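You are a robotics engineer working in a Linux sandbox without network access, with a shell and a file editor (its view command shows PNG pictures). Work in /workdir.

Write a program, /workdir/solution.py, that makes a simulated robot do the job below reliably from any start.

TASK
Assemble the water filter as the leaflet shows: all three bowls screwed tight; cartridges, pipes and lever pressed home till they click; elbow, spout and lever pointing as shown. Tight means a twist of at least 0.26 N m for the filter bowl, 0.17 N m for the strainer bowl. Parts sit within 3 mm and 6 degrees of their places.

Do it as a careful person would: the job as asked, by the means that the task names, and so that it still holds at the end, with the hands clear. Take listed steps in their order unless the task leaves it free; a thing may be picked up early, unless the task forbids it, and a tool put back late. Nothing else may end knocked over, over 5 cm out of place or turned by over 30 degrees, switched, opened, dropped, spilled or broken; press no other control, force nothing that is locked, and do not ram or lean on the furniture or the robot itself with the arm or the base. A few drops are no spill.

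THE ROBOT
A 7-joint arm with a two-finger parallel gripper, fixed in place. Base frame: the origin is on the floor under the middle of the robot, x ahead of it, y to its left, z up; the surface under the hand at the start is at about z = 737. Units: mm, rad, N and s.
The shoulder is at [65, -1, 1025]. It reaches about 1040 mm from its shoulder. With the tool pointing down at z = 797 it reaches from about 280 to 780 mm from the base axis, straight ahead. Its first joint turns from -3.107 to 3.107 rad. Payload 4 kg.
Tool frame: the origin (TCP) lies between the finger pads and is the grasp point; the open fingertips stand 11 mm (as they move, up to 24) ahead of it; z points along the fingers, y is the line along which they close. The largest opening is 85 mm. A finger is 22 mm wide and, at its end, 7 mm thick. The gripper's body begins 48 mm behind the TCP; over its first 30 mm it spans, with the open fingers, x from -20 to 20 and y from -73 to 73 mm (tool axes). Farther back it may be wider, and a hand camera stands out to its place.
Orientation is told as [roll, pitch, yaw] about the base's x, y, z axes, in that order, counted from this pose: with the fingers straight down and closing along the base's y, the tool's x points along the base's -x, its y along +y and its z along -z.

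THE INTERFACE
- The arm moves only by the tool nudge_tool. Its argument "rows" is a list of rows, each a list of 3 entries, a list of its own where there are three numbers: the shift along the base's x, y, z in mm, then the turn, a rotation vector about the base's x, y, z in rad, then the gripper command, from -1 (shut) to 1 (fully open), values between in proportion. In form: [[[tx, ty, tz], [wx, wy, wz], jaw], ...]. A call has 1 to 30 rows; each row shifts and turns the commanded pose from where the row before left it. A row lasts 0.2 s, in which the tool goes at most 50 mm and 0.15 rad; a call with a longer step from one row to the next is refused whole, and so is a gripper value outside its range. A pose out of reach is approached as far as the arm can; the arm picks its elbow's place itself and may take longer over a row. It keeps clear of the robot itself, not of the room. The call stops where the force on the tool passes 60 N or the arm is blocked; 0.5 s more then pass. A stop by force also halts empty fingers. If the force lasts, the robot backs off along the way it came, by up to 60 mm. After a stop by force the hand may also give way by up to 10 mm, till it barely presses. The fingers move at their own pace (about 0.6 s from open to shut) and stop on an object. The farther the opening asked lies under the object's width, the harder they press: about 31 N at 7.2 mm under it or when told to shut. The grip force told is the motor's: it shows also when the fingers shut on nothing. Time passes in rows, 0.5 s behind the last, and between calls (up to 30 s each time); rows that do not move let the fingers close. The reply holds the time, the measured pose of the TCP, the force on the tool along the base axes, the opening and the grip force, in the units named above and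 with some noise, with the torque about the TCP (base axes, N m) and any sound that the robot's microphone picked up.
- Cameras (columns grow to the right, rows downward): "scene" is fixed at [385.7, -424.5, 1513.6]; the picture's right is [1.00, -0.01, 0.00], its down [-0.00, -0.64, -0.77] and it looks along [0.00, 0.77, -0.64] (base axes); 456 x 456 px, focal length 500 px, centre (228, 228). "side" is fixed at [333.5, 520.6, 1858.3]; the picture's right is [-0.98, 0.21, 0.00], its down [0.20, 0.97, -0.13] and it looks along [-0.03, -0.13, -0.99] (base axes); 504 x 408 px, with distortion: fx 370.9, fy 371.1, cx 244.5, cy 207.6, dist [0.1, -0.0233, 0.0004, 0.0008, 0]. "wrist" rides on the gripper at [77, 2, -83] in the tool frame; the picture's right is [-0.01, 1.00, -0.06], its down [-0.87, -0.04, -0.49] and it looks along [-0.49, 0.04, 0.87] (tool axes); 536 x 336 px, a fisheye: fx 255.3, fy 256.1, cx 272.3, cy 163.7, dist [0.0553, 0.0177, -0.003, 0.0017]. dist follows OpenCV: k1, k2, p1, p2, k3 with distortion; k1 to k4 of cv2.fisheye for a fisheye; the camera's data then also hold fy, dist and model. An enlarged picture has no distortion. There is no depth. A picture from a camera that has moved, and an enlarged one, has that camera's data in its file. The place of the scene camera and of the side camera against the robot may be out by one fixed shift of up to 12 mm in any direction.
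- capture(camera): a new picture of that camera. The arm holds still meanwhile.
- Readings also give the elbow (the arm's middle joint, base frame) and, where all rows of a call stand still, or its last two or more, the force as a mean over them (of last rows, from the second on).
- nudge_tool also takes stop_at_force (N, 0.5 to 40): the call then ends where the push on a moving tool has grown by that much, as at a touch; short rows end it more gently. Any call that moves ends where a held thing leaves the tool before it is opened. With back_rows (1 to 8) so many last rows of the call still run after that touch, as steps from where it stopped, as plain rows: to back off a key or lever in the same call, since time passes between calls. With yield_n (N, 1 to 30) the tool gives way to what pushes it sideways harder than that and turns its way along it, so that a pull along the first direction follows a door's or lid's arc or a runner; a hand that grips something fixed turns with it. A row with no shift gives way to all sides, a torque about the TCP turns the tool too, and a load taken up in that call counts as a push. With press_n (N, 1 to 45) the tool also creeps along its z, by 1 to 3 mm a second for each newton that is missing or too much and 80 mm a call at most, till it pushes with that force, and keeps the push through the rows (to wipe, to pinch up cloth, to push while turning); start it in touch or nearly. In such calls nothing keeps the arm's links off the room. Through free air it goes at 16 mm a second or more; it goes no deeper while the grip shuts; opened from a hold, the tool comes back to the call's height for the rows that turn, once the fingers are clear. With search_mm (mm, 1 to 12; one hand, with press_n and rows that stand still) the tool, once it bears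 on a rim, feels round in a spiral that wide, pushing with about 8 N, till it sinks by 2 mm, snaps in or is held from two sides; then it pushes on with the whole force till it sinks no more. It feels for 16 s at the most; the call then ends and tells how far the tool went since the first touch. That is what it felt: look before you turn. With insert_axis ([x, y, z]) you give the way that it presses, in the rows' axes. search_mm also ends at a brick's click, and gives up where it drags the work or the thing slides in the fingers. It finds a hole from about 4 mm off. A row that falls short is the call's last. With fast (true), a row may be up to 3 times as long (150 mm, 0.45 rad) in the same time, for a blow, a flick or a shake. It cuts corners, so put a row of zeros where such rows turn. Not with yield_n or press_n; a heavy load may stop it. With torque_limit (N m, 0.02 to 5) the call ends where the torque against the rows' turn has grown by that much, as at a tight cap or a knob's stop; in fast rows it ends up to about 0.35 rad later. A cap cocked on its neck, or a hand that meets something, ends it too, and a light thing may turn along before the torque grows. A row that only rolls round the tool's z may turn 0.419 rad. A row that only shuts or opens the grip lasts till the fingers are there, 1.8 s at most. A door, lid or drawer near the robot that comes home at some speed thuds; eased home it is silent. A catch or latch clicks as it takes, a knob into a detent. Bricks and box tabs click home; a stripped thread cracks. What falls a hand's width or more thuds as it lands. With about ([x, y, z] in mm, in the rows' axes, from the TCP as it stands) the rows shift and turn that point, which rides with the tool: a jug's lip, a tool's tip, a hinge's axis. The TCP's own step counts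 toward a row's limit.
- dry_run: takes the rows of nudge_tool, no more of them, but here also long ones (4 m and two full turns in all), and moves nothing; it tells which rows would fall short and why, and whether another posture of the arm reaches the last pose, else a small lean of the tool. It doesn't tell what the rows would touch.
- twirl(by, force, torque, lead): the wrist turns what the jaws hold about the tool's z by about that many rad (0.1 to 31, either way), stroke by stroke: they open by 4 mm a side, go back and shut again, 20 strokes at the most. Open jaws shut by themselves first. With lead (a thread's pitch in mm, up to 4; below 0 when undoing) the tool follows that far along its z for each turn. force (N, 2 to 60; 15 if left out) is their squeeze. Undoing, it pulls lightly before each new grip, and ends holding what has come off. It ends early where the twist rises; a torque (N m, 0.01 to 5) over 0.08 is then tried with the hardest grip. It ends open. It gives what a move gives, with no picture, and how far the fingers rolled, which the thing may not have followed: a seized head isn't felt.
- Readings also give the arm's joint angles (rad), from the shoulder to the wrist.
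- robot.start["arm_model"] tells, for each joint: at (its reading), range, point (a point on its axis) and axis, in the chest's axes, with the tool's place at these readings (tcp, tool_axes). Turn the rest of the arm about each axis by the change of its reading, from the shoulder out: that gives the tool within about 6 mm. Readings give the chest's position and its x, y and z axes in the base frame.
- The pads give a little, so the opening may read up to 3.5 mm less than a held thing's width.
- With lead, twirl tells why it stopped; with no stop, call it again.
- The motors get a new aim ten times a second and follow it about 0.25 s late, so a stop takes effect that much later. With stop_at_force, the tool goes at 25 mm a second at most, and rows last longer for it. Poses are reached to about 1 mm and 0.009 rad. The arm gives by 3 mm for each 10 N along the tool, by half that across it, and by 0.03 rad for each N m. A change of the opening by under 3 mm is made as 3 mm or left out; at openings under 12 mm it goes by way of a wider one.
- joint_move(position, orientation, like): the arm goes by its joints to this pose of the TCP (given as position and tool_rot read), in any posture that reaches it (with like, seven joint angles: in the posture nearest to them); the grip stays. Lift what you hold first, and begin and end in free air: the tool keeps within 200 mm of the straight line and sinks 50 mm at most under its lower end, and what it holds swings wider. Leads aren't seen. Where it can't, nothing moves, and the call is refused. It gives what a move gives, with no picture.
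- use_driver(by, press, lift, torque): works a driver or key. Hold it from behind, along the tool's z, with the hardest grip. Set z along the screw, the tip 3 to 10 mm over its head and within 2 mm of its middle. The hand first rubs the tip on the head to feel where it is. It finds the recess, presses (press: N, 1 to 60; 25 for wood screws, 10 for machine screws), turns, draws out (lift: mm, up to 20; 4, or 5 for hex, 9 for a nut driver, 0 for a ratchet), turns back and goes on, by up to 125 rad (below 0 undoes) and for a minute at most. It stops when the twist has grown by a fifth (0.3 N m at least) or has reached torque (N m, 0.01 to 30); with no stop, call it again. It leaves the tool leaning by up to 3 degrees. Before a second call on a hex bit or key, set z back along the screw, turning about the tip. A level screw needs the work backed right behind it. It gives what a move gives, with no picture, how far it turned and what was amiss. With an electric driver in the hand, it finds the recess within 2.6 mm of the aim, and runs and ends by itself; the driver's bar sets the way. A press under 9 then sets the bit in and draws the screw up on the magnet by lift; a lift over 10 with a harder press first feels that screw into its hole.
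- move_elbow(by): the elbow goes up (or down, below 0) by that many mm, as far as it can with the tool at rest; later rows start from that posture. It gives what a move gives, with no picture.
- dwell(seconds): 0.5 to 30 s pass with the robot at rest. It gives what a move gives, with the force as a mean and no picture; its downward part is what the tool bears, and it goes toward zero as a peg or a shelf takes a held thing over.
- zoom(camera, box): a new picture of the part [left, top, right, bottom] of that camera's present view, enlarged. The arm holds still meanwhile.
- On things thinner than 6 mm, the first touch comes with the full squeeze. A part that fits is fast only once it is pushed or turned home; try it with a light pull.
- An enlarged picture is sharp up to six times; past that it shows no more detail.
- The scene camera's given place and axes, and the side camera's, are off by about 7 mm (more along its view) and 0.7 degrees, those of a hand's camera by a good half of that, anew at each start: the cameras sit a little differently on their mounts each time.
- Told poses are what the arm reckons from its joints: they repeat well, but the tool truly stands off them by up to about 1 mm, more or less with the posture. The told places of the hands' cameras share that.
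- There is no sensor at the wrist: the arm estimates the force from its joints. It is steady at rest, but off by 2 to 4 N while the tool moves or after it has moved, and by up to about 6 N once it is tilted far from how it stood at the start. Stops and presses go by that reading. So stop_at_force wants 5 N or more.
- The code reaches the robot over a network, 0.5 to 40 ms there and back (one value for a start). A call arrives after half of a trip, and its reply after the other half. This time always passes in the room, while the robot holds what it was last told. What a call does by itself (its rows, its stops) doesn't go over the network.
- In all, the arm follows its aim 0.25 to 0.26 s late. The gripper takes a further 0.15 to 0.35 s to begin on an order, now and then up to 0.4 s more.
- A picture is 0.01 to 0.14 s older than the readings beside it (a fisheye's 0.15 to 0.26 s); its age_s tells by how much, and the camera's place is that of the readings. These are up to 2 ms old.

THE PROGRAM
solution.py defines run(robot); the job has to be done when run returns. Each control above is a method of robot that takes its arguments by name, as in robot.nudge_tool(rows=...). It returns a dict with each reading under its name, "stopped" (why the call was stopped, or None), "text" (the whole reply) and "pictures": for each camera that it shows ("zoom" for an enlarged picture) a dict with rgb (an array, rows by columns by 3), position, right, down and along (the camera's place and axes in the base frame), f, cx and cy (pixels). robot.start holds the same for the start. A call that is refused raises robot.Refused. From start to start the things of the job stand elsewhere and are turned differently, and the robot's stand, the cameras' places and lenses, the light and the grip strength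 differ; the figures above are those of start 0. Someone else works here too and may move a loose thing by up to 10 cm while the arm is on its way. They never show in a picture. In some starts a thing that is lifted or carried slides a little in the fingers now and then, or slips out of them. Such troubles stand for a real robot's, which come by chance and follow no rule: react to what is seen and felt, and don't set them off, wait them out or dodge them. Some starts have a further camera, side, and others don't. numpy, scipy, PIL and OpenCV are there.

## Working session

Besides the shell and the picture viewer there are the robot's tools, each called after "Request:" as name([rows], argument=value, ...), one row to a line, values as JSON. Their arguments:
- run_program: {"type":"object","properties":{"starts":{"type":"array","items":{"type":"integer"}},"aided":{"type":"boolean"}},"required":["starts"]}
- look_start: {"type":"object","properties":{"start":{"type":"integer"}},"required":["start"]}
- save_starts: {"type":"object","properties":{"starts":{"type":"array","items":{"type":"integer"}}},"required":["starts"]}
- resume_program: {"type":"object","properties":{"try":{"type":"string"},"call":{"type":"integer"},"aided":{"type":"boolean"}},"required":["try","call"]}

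Start 0 reads:
clock: 0.0
position: [162.7, 430.2, 1073.1]
tool_rot: [0.0, 0.0, 0.0]
wrist_force: [0.0, 0.0, 0.0]
moment: [0.0, 0.0, 0.0]
width: 85.1
gripper_force: 0.0
joint angles: [1.354, 0.316, 0.03, 1.391, -0.009, 1.435, 1.817]
elbow: [92.9, 126.0, 1424.8]
chest position: [-0.1, 0.0, 1024.7]
chest axes: [[1.0, -0.0002, 0.0], [0.0002, 1.0, 0.0], [0.0, 0.0, 1.0]]
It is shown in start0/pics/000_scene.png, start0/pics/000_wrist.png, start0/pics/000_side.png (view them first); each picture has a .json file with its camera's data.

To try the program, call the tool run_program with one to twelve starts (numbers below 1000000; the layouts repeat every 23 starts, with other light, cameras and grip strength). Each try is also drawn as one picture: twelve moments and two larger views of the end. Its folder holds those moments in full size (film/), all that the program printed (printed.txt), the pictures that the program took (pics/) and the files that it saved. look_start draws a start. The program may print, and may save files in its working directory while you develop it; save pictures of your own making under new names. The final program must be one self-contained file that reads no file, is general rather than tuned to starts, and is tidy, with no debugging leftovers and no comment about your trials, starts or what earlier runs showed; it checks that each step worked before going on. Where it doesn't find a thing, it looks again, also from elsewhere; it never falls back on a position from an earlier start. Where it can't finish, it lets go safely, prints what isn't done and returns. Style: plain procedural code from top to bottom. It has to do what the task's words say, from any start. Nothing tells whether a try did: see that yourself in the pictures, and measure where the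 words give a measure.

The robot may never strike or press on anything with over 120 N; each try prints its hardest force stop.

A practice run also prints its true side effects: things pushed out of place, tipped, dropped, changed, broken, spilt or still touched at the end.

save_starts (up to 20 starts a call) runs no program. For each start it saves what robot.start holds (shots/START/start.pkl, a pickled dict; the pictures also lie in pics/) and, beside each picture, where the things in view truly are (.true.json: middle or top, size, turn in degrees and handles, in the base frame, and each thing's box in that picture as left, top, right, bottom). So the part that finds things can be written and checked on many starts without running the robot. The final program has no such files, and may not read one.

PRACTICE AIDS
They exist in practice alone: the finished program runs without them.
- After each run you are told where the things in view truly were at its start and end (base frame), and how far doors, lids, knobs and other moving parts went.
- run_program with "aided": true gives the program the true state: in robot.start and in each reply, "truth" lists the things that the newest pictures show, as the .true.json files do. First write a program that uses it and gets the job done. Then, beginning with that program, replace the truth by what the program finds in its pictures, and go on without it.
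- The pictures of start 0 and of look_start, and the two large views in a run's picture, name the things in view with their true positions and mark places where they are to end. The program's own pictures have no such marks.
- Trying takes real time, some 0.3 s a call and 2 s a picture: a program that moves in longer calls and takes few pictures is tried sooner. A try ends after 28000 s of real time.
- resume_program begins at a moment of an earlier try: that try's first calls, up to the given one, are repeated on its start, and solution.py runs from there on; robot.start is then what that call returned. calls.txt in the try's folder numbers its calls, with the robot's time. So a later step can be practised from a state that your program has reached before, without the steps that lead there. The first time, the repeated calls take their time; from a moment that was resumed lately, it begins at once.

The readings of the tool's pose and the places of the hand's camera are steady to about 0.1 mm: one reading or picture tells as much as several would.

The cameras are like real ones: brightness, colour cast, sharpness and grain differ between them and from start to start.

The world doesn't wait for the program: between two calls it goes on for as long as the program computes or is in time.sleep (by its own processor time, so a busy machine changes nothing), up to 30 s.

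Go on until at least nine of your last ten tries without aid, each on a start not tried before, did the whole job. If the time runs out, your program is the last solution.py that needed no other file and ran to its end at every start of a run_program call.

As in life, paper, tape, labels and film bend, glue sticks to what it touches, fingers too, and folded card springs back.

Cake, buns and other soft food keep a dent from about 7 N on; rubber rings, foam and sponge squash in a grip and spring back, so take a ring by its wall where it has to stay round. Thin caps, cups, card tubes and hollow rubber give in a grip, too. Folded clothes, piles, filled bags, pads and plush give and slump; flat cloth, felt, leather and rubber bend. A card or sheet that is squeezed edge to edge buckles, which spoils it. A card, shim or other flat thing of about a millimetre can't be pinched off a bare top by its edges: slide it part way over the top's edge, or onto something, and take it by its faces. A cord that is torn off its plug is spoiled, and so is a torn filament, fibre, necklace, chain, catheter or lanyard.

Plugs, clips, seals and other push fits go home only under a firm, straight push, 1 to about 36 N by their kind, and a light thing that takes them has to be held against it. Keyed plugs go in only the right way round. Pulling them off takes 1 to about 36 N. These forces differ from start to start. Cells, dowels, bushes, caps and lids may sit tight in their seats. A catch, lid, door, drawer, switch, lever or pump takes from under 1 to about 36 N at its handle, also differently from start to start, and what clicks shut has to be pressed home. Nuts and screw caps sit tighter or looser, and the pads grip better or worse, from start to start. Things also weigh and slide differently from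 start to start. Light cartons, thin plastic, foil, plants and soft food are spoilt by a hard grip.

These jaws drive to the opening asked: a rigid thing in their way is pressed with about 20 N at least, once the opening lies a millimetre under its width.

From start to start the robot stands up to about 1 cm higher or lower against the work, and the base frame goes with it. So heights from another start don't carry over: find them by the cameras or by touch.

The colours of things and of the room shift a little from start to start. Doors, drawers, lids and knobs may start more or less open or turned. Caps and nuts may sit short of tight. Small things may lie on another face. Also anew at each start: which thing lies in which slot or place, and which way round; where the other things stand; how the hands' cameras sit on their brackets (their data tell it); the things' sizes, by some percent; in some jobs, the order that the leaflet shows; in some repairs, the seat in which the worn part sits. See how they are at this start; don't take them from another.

```bash
cd /workdir; ls -laR . | head -50; cat start0/pics/*.json; nproc; free -g; python3 -c "import cv2, scipy, numpy; print(cv2.__version__, scipy.__version__, numpy.__version__)"
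```

```text
.:
total 16
drwxr-xr-x  4 agent agent 4096 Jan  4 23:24 .
drwxr-xr-x 22 root  root  4096 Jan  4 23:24 ..
drwxr-xr-x  2 agent agent 4096 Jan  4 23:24 pics
drwxr-xr-x  3 agent agent 4096 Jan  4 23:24 start0

./pics:
total 8
drwxr-xr-x 2 agent agent 4096 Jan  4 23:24 .
drwxr-xr-x 4 agent agent 4096 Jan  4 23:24 ..

./start0:
total 12
drwxr-xr-x 3 agent agent 4096 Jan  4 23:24 .
drwxr-xr-x 4 agent agent 4096 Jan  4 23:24 ..
drwxr-xr-x 2 agent agent 4096 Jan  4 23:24 pics

./start0/pics:
total 912
drwxr-xr-x 2 agent agent   4096 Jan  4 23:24 .
drwxr-xr-x 3 agent agent   4096 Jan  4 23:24 ..
-rw-r--r-- 1 agent agent    194 Jan  1  1970 000_scene.json
-rw-r--r-- 1 agent agent 323190 Jan  1  1970 000_scene.png
-rw-r--r-- 1 agent agent    271 Jan  1  1970 000_side.json
-rw-r--r-- 1 agent agent 292029 Jan  1  1970 000_side.png
-rw-r--r-- 1 agent agent    267 Jan  1  1970 000_wrist.json
-rw-r--r-- 1 agent agent 294300 Jan  1  1970 000_wrist.png
{"position": [385.7, -424.5, 1513.6], "right": [1.0, -0.0058, 0.0], "down": [-0.0037, -0.6407, -0.7678], "along": [0.0045, 0.7678, -0.6407], "f": 500.5, "cx": 228.0, "cy": 228.0, "age_s": 0.105}{"position": [333.5, 520.6, 1858.3], "right": [-0.9784, 0.2066, 0.0], "down": [0.2048, 0.9699, -0.1316], "along": [-0.0272, -0.1287, -0.9913], "f": 370.9, "cx": 244.5, "cy": 207.6, "fy": 371.1, "dist": [0.1, -0.0233, 0.0004, 0.0008, 0], "model": "radial", "age_s": 0.127}{"position": [86.2, 431.8, 1154.3], "right": [0.015, 0.9983, 0.0568], "down": [0.8699, -0.041, 0.4915], "along": [0.493, 0.0421, -0.8691], "f": 255.3, "cx": 272.3, "cy": 163.7, "fy": 256.1, "dist": [0.0553, 0.0177, -0.003, 0.0017], "model": "fisheye", "age_s": 0.218}2
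               total        used        free      shared  buff/cache   available
Mem:               3           0           3           0           0           3
Swap:              0           0           0
4.12.0 1.16.1 2.3.5
```

View /workdir/start0/pics/000_scene.png

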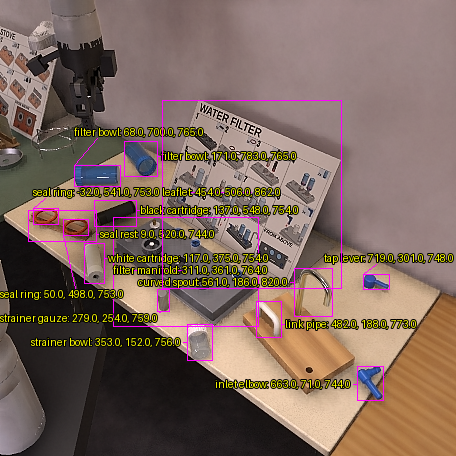

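View /workdir/start0/pics/000_wrist.png

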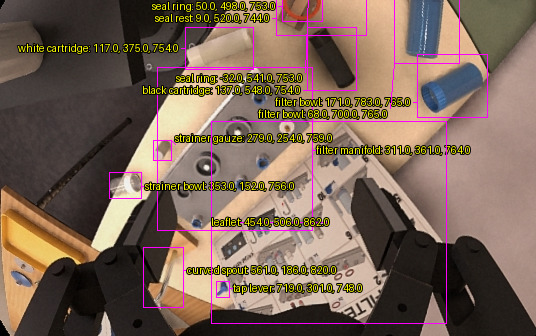

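View /workdir/start0/pics/000_side.png

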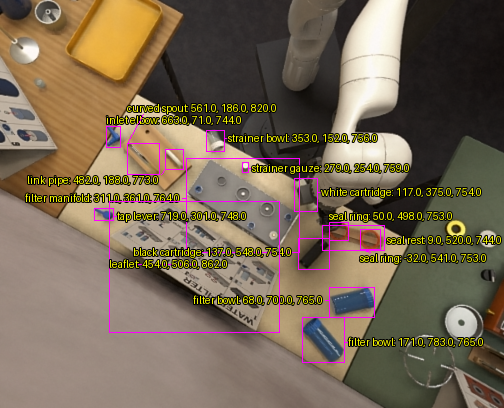

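Request:
save_starts(starts=[0,1,2,3,4,5,6,7,8,9,10,11])

```text
shots/0: start.pkl, pics/000_scene.true.json, pics/000_wrist.true.json, pics/000_side.true.json
shots/1: start.pkl, pics/000_scene.true.json, pics/000_wrist.true.json, pics/000_side.true.json
shots/2: start.pkl, pics/000_scene.true.json, pics/000_wrist.true.json, pics/000_side.true.json
shots/3: start.pkl, pics/000_scene.true.json, pics/000_wrist.true.json, pics/000_side.true.json
shots/4: start.pkl, pics/000_scene.true.json, pics/000_wrist.true.json, pics/000_side.true.json
shots/5: start.pkl, pics/000_scene.true.json, pics/000_wrist.true.json, pics/000_side.true.json
shots/6: start.pkl, pics/000_scene.true.json, pics/000_wrist.true.json, pics/000_side.true.json
shots/7: start.pkl, pics/000_scene.true.json, pics/000_wrist.true.json, pics/000_side.true.json
shots/8: start.pkl, pics/000_scene.true.json, pics/000_wrist.true.json, pics/000_side.true.json
shots/9: start.pkl, pics/000_scene.true.json, pics/000_wrist.true.json, pics/000_side.true.json
shots/10: start.pkl, pics/000_scene.true.json, pics/000_wrist.true.json, pics/000_side.true.json
shots/11: start.pkl, pics/000_scene.true.json, pics/000_wrist.true.json, pics/000_side.true.json
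```

```bash
cd /workdir; cat > solution.py <<'EOF'
import pickle
def run(robot):
    print({k:v for k,v in robot.start.items() if k!='pictures'})
    for box in ([155,90,345,280],[190,95,270,175],[250,120,340,210],[165,150,255,240],[235,195,325,285],[105,200,265,360],[230,260,400,430]):
        r=robot.zoom(camera='scene',box=box)
        print(r['text'])
        print({k:(v if k!='rgb' else v.shape) for k,v in r['pictures']['zoom'].items()})
    r=robot.zoom(camera='side',box=[180,150,310,270])
    r=robot.zoom(camera='wrist',box=[150,60,320,240])
    print({k:(v if k!='rgb' else v.shape) for k,v in r['pictures']['zoom'].items()})
EOF
```

```text
(no output)
```

Request:
run_program(starts=[0], aided=true)

```text
start 0: the program ran to its end; ended at 0 s after 9 calls; force stops 0; side effects: none; picture: runs/002_start0/film.png
truly, at the start (base frame, mm): filter manifold middle [311.0, 361.0, 764.0], turned 136.0 degrees; seal ring middle [-32.0, 541.0, 753.0], turned -27.0 degrees; seal ring middle [50.0, 498.0, 753.0], turned -27.0 degrees; strainer gauze middle [279.0, 254.0, 759.0], turned 8.0 degrees; white cartridge middle [117.0, 375.0, 754.0], turned -73.0 degrees; black cartridge middle [137.0, 548.0, 754.0], turned -146.0 degrees; filter bowl middle [171.0, 783.0, 765.0], turned 118.0 degrees; filter bowl middle [68.0, 700.0, 765.0], turned 1.0 degrees; strainer bowl middle [353.0, 152.0, 756.0], turned -77.0 degrees; link pipe middle [482.0, 188.0, 773.0], turned 123.0 degrees; inlet elbow middle [663.0, 71.0, 744.0], turned -153.0 degrees; curved spout middle [561.0, 186.0, 820.0], turned -57.0 degrees; tap lever middle [719.0, 301.0, 748.0], turned 53.0 degrees; seal rest middle [9.0, 520.0, 744.0], turned -27.0 degrees; leaflet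 middle [454.0, 506.0, 862.0], turned -44.0 degrees
truly, at the end (base frame, mm): filter manifold middle [311.0, 361.0, 764.0], turned 136.0 degrees; seal ring middle [-32.0, 541.0, 753.0], turned -27.0 degrees; seal ring middle [50.0, 498.0, 753.0], turned -27.0 degrees; strainer gauze middle [279.0, 254.0, 759.0], turned 8.0 degrees; white cartridge middle [117.0, 375.0, 754.0], turned -73.0 degrees; black cartridge middle [137.0, 548.0, 754.0], turned -146.0 degrees; filter bowl middle [171.0, 783.0, 765.0], turned 118.0 degrees; filter bowl middle [68.0, 700.0, 765.0], turned 1.0 degrees; strainer bowl middle [353.0, 152.0, 756.0], turned -77.0 degrees; link pipe middle [482.0, 188.0, 773.0], turned 123.0 degrees; inlet elbow middle [663.0, 71.0, 744.0], turned -153.0 degrees; curved spout middle [561.0, 186.0, 820.0], turned -57.0 degrees; tap lever middle [719.0, 301.0, 748.0], turned 53.0 degrees; seal rest middle [9.0, 520.0, 744.0], turned -27.0 degrees; leaflet middle [454.0, 506.0, 862.0], turned -44.0 degrees
, False, False], 'tcp': [162.6, 430.1, 48.0], 'tool_axes': [[-1.0, 0.0002, 0.0], [0.0002, 1.0, 0.0001], [0.0, 0.0001, -1.0]]}}
2.40 times; it has an f, cx and cy of its own
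{'position': array([ 385.7, -424.5, 1513.6]), 'right': array([ 1.    , -0.0058,  0.    ]), 'down': array([-0.0037, -0.6407, -0.7678]), 'along': array([ 0.0045,  0.7678, -0.6407]), 'f': 1201.2, 'cx': 175.2, 'cy': 331.2, 'age_s': 0.125, 'rgb': (456, 456, 3)}
5.70 times; it has an f, cx and cy of its own
{'position': array([ 385.7, -424.5, 1513.6]), 'right': array([ 1.    , -0.0058,  0.    ]), 'down': array([-0.0037, -0.6407, -0.7678]), 'along': array([ 0.0045,  0.7678, -0.6407]), 'f': 2852.9, 'cx': 216.6, 'cy': 758.1, 'age_s': 0.122, 'rgb': (456, 456, 3)}
5.07 times; it has an f, cx and cy of its own
{'position': array([ 385.7, -424.5, 1513.6]), 'right': array([ 1.    , -0.0058,  0.    ]), 'down': array([-0.0037, -0.6407, -0.7678]), 'along': array([ 0.0045,  0.7678, -0.6407]), 'f': 2535.9, 'cx': -111.5, 'cy': 547.2, 'age_s': 0.119, 'rgb': (456, 456, 3)}
5.07 times; it has an f, cx and cy of its own
{'position': array([ 385.7, -424.5, 1513.6]), 'right': array([ 1.    , -0.0058,  0.    ]), 'down': array([-0.0037, -0.6407, -0.7678]), 'along': array([ 0.0045,  0.7678, -0.6407]), 'f': 2535.9, 'cx': 319.2, 'cy': 395.2, 'age_s': 0.105, 'rgb': (456, 456, 3)}
5.07 times; it has an f, cx and cy of its own
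{'position': array([ 385.7, -424.5, 1513.6]), 'right': array([ 1.    , -0.0058,  0.    ]), 'down': array([-0.0037, -0.6407, -0.7678]), 'along': array([ 0.0045,  0.7678, -0.6407]), 'f': 2535.9, 'cx': -35.5, 'cy': 167.2, 'age_s': 0.125, 'rgb': (456, 456, 3)}
2.85 times; it has an f, cx and cy of its own
{'position': array([ 385.7, -424.5, 1513.6]), 'right': array([ 1.    , -0.0058,  0.    ]), 'down': array([-0.0037, -0.6407, -0.7678]), 'along': array([ 0.0045,  0.7678, -0.6407]), 'f': 1426.4, 'cx': 350.6, 'cy': 79.8, 'age_s': 0.112, 'rgb': (456, 456, 3)}
2.68 times; it has an f, cx and cy of its own
{'position': array([ 385.7, -424.5, 1513.6]), 'right': array([ 1.    , -0.0058,  0.    ]), 'down': array([-0.0037, -0.6407, -0.7678]), 'along': array([ 0.0045,  0.7678, -0.6407]), 'f': 1342.5, 'cx': -5.4, 'cy': -85.8, 'age_s': 0.098, 'rgb': (456, 456, 3)}
{'position': array([  86.1,  431.9, 1154.3]), 'right': array([0.0147, 0.9983, 0.057 ]), 'down': array([ 0.8698, -0.0409,  0.4917]), 'along': array([ 0.4931,  0.0424, -0.869 ]), 'f': 686.7, 'cx': 384.4, 'cy': 311.6, 'age_s': 0.228, 'rgb': (536, 536, 3)}
```

```bash
cd /workdir; ls -R runs | head -60; head -c 9000 runs/002_start0/printed.txt; echo; cat runs/002_start0/calls.txt; cat shots/0/pics/000_scene.true.json
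```

```text
runs:
002_start0

runs/002_start0:
calls.txt
film
film.png
pics
printed.txt
solution.py

runs/002_start0/film:
00_0s.png
01_0s.png
02_0s.png
03_0s.png
04_0s.png
05_0s.png
06_0s.png
07_0s.png
08_0s.png
09_0s.png
10_0s.png
11_0s.png

runs/002_start0/pics:
000_scene.json
000_scene.png
000_side.json
000_side.png
000_wrist.json
000_wrist.png
001_zoom.json
001_zoom.png
002_zoom.json
002_zoom.png
003_zoom.json
003_zoom.png
004_zoom.json
004_zoom.png
005_zoom.json
005_zoom.png
006_zoom.json
006_zoom.png
007_zoom.json
007_zoom.png
008_zoom.json
008_zoom.png
009_zoom.json
009_zoom.png
{'stopped': None, 'text': 'clock: 0.0\nposition: [162.7, 430.2, 1073.1]\ntool_rot: [0.0, 0.0, 0.0]\nwrist_force: [0.0, 0.0, 0.0]\nmoment: [0.0, 0.0, 0.0]\nwidth: 85.1\ngripper_force: 0.0\njoint angles: [1.354, 0.316, 0.03, 1.391, -0.009, 1.435, 1.817]\nelbow: [92.9, 126.0, 1424.8]\nchest position: [-0.1, 0.0, 1024.7]\nchest axes: [[1.0, -0.0002, 0.0], [0.0002, 1.0, 0.0], [0.0, 0.0, 1.0]]', 'clock': 0.0, 'position': [162.7, 430.2, 1073.1], 'tool_rot': [0.0, 0.0, 0.0], 'wrist_force': [0.0, 0.0, 0.0], 'moment': [0.0, 0.0, 0.0], 'width': 85.1, 'gripper_force': 0.0, 'joint angles': [1.354, 0.316, 0.03, 1.391, -0.009, 1.435, 1.817], 'elbow': [92.9, 126.0, 1424.8], 'chest position': [-0.1, 0.0, 1024.7], 'chest axes': [[1.0, -0.0002, 0.0], [0.0002, 1.0, 0.0], [0.0, 0.0, 1.0]], 'truth': [{'name': 'filter manifold', 'centre': [311.0, 361.0, 764.0], 'size': [323.0, 133.0, 53.0], 'yaw': 136.0, 'tilt': 0, 'foot_top_z': [737.0, 791.0]}, {'name': 'seal ring', 'centre': [-32.0, 541.0, 753.0], 'size': [57.0, 57.0, 4.0], 'yaw': -27.0, 'tilt': 0, 'foot_top_z': [751.0, 755.0]}, {'name': 'seal ring', 'centre': [50.0, 498.0, 753.0], 'size': [57.0, 57.0, 4.0], 'yaw': -27.0, 'tilt': 0, 'foot_top_z': [751.0, 755.0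]}, {'name': 'strainer gauze', 'centre': [279.0, 254.0, 759.0], 'size': [20.0, 20.0, 44.0], 'yaw': 8.0, 'tilt': 0, 'foot_top_z': [737.0, 782.0]}, {'name': 'white cartridge', 'centre': [117.0, 375.0, 754.0], 'size': [33.0, 33.0, 96.0], 'yaw': -73.0, 'tilt': 90, 'foot_top_z': [737.0, 770.0]}, {'name': 'black cartridge', 'centre': [137.0, 548.0, 754.0], 'size': [33.0, 33.0, 96.0], 'yaw': -146.0, 'tilt': 90, 'foot_top_z': [737.0, 770.0]}, {'name': 'filter bowl', 'centre': [171.0, 783.0, 765.0], 'size': [55.0, 55.0, 109.0], 'yaw': 118.0, 'tilt': 90, 'foot_top_z': [737.0, 793.0]}, {'name': 'filter bowl', 'centre': [68.0, 700.0, 765.0], 'size': [55.0, 55.0, 109.0], 'yaw': 1.0, 'tilt': 90, 'foot_top_z': [737.0, 793.0]}, {'name': 'strainer bowl', 'centre': [353.0, 152.0, 756.0], 'size': [38.0, 38.0, 56.0], 'yaw': -77.0, 'tilt': 91, 'foot_top_z': [737.0, 775.0]}, {'name': 'link pipe', 'centre': [482.0, 188.0, 773.0], 'size': [70.0, 12.0, 64.0], 'yaw': 123.0, 'tilt': 0, 'foot_top_z': [741.0, 806.0]}, {'name': 'inlet elbow', 'centre': [663.0, 71.0, 744.0], 'size': [46.0, 18.0, 56.0], 'yaw': -153.0, 'tilt': 85, 'foot_top_z': [729.0, 758.0]}, {'name': 'curved spout', 'centre': [561.0, 186.0, 820.0], 'size': [79.0, 12.0, 159.0], 'yaw': -57.0, 'tilt': 2, 'foot_top_z': [739.0, 900.0]}, {'name': 'tap lever', 'centre': [719.0, 301.0, 748.0], 'size': [24.0, 52.0, 21.0], 'yaw': 53.0, 'tilt': 0, 'foot_top_z': [737.0, 758.0]}, {'name': 'seal rest', 'centre': [9.0, 520.0, 744.0], 'size': [175.0, 41.0, 14.0], 'yaw': -27.0, 'tilt': 0, 'foot_top_z': [737.0, 751.0]}, {'name': 'leaflet', 'centre': [454.0, 506.0, 862.0], 'size': [396.0, 182.0, 250.0], 'yaw': -44.0, 'tilt': 0, 'foot_top_z': [737.0, 987.0]}], 'arm_model': {'at': [1.3549, 0.31503, 0.03037, 1.39138, -0.0096, 1.43518, 1.81671], 'range': [[-3.05433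, 3.05433], [-2.19911, 2.19911], [-3.05433, 3.05433], [0.03491, 2.53073], [-3.05433, 3.05433], [-2.04204, 2.04204], [-3.05433, 3.05433]], 'point': [[60.0, 0.0, -128.4], [65.2, -1.2, 0.0], [85.4, 61.2, 200.0], [93.2, 126.4, 400.0], [137.4, 328.2, 371.8], [162.8, 430.1, 357.5], [162.6, 430.1, 190.0]], 'axis': [[0.0, 0.0, 1.0], [-0.9768, 0.2142, 0.0], [-0.0664, -0.3027, -0.9508], [-0.9701, 0.2424, -0.0094], [-0.2414, -0.961, 0.1351], [-0.9699, 0.2437, 0.0], [0.0, -0.0001, 1.0]], 'slides': [False, False, False, False, False, False, False], 'tcp': [162.6, 430.1, 48.0], 'tool_axes': [[-1.0, 0.0002, 0.0], [0.0002, 1.0, 0.0001], [0.0, 0.0001, -1.0]]}}
2.40 times; it has an f, cx and cy of its own
{'position': array([ 385.7, -424.5, 1513.6]), 'right': array([ 1.    , -0.0058,  0.    ]), 'down': array([-0.0037, -0.6407, -0.7678]), 'along': array([ 0.0045,  0.7678, -0.6407]), 'f': 1201.2, 'cx': 175.2, 'cy': 331.2, 'age_s': 0.125, 'rgb': (456, 456, 3)}
5.70 times; it has an f, cx and cy of its own
{'position': array([ 385.7, -424.5, 1513.6]), 'right': array([ 1.    , -0.0058,  0.    ]), 'down': array([-0.0037, -0.6407, -0.7678]), 'along': array([ 0.0045,  0.7678, -0.6407]), 'f': 2852.9, 'cx': 216.6, 'cy': 758.1, 'age_s': 0.122, 'rgb': (456, 456, 3)}
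5.07 times; it has an f, cx and cy of its own
{'position': array([ 385.7, -424.5, 1513.6]), 'right': array([ 1.    , -0.0058,  0.    ]), 'down': array([-0.0037, -0.6407, -0.7678]), 'along': array([ 0.0045,  0.7678, -0.6407]), 'f': 2535.9, 'cx': -111.5, 'cy': 547.2, 'age_s': 0.119, 'rgb': (456, 456, 3)}
5.07 times; it has an f, cx and cy of its own
{'position': array([ 385.7, -424.5, 1513.6]), 'right': array([ 1.    , -0.0058,  0.    ]), 'down': array([-0.0037, -0.6407, -0.7678]), 'along': array([ 0.0045,  0.7678, -0.6407]), 'f': 2535.9, 'cx': 319.2, 'cy': 395.2, 'age_s': 0.105, 'rgb': (456, 456, 3)}
5.07 times; it has an f, cx and cy of its own
{'position': array([ 385.7, -424.5, 1513.6]), 'right': array([ 1.    , -0.0058,  0.    ]), 'down': array([-0.0037, -0.6407, -0.7678]), 'along': array([ 0.0045,  0.7678, -0.6407]), 'f': 2535.9, 'cx': -35.5, 'cy': 167.2, 'age_s': 0.125, 'rgb': (456, 456, 3)}
2.85 times; it has an f, cx and cy of its own
{'position': array([ 385.7, -424.5, 1513.6]), 'right': array([ 1.    , -0.0058,  0.    ]), 'down': array([-0.0037, -0.6407, -0.7678]), 'along': array([ 0.0045,  0.7678, -0.6407]), 'f': 1426.4, 'cx': 350.6, 'cy': 79.8, 'age_s': 0.112, 'rgb': (456, 456, 3)}
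2.68 times; it has an f, cx and cy of its own
{'position': array([ 385.7, -424.5, 1513.6]), 'right': array([ 1.    , -0.0058,  0.    ]), 'down': array([-0.0037, -0.6407, -0.7678]), 'along': array([ 0.0045,  0.7678, -0.6407]), 'f': 1342.5, 'cx': -5.4, 'cy': -85.8, 'age_s': 0.098, 'rgb': (456, 456, 3)}
{'position': array([  86.1,  431.9, 1154.3]), 'right': array([0.0147, 0.9983, 0.057 ]), 'down': array([ 0.8698, -0.0409,  0.4917]), 'along': array([ 0.4931,  0.0424, -0.869 ]), 'f': 686.7, 'cx': 384.4, 'cy': 311.6, 'age_s': 0.228, 'rgb': (536, 536, 3)}

1 0.0 s zoom
2 0.1 s zoom
3 0.1 s zoom
4 0.1 s zoom
5 0.1 s zoom
6 0.1 s zoom
7 0.2 s zoom
8 0.2 s zoom
9 0.2 s zoom
{"time_s": 0.0, "things": [{"name": "filter manifold", "centre": [311.0, 361.0, 764.0], "size": [323.0, 133.0, 53.0], "yaw": 136.0, "tilt": 0, "foot_top_z": [737.0, 791.0], "box": [113, 217, 258, 326]}, {"name": "seal ring", "centre": [-32.0, 541.0, 753.0], "size": [57.0, 57.0, 4.0], "yaw": -27.0, "tilt": 0, "foot_top_z": [751.0, 755.0], "box": [33, 208, 58, 224]}, {"name": "seal ring", "centre": [50.0, 498.0, 753.0], "size": [57.0, 57.0, 4.0], "yaw": -27.0, "tilt": 0, "foot_top_z": [751.0, 755.0], "box": [63, 219, 88, 235]}, {"name": "strainer gauze", "centre": [279.0, 254.0, 759.0], "size": [20.0, 20.0, 44.0], "yaw": 8.0, "tilt": 0, "foot_top_z": [737.0, 782.0], "box": [157, 289, 169, 311]}, {"name": "white cartridge", "centre": [117.0, 375.0, 754.0], "size": [33.0, 33.0, 96.0], "yaw": -73.0, "tilt": 90, "foot_top_z": [737.0, 770.0], "box": [84, 243, 104, 283]}, {"name": "black cartridge", "centre": [137.0, 548.0, 754.0], "size": [33.0, 33.0, 96.0], "yaw": -146.0, "tilt": 90, "foot_top_z": [737.0, 770.0], "box": [94, 200, 136, 226]}, {"name": "filter bowl", "centre": [171.0, 783.0, 765.0], "size": [55.0, 55.0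, 109.0], "yaw": 118.0, "tilt": 90, "foot_top_z": [737.0, 793.0], "box": [124, 141, 157, 176]}, {"name": "filter bowl", "centre": [68.0, 700.0, 765.0], "size": [55.0, 55.0, 109.0], "yaw": 1.0, "tilt": 90, "foot_top_z": [737.0, 793.0], "box": [74, 165, 120, 186]}, {"name": "strainer bowl", "centre": [353.0, 152.0, 756.0], "size": [38.0, 38.0, 56.0], "yaw": -77.0, "tilt": 91, "foot_top_z": [737.0, 775.0], "box": [187, 324, 212, 360]}, {"name": "link pipe", "centre": [482.0, 188.0, 773.0], "size": [70.0, 12.0, 64.0], "yaw": 123.0, "tilt": 0, "foot_top_z": [741.0, 806.0], "box": [256, 301, 281, 337]}, {"name": "inlet elbow", "centre": [663.0, 71.0, 744.0], "size": [46.0, 18.0, 56.0], "yaw": -153.0, "tilt": 85, "foot_top_z": [729.0, 758.0], "box": [357, 366, 383, 400]}, {"name": "curved spout", "centre": [561.0, 186.0, 820.0], "size": [79.0, 12.0, 159.0], "yaw": -57.0, "tilt": 2, "foot_top_z": [739.0, 900.0], "box": [294, 268, 332, 316]}, {"name": "tap lever", "centre": [719.0, 301.0, 748.0], "size": [24.0, 52.0, 21.0], "yaw": 53.0, "tilt": 0, "foot_top_z": [737.0, 758.0], "box": [363, 274, 389, 289]}, {"name": "seal rest", "centre": [9.0, 520.0, 744.0], "size": [175.0, 41.0, 14.0], "yaw": -27.0, "tilt": 0, "foot_top_z": [737.0, 751.0], "box": [28, 210, 96, 241]}, {"name": "leaflet", "centre": [454.0, 506.0, 862.0], "size": [396.0, 182.0, 250.0], "yaw": -44.0, "tilt": 0, "foot_top_z": [737.0, 987.0], "box": [162, 100, 341, 288]}]}
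```

View /workdir/runs/002_start0/film.png

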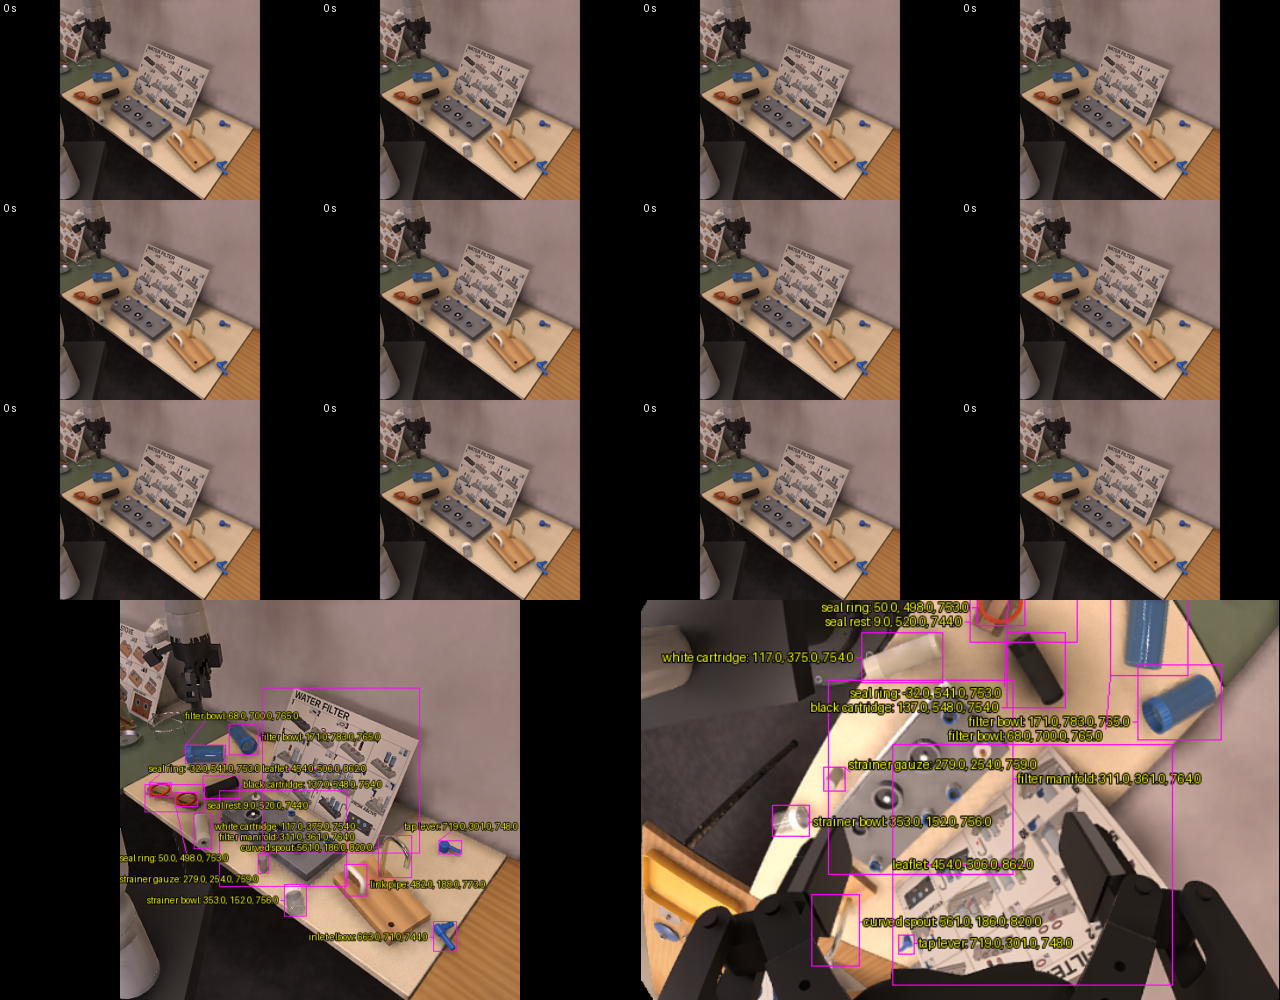

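```bash
cd /workdir; mkdir -p tmp; cat > mont.py <<'EOF'
import sys
from PIL import Image
def mont(files,out,cols=3,scale=1.0):
    ims=[Image.open(f).convert('RGB') if isinstance(f,str) else Image.fromarray(f) for f in files]
    ims=[i.resize((int(i.width*scale),int(i.height*scale)),Image.LANCZOS) for i in ims]
    w=max(i.width for i in ims);h=max(i.height for i in ims)
    rows=(len(ims)+cols-1)//cols
    M=Image.new('RGB',(w*cols,h*rows))
    for k,i in enumerate(ims): M.paste(i,((k%cols)*w,(k//cols)*h))
    M.save(out)
if __name__=='__main__':
    mont(sys.argv[4:],sys.argv[1],int(sys.argv[2]),float(sys.argv[3]))
EOF
python3 mont.py tmp/a.png 2 1.5 runs/002_start0/pics/00[2-5]_zoom.png; python3 mont.py tmp/b.png 2 1.5 runs/002_start0/pics/00[1679]_zoom.png
```

```text
(no output)
```

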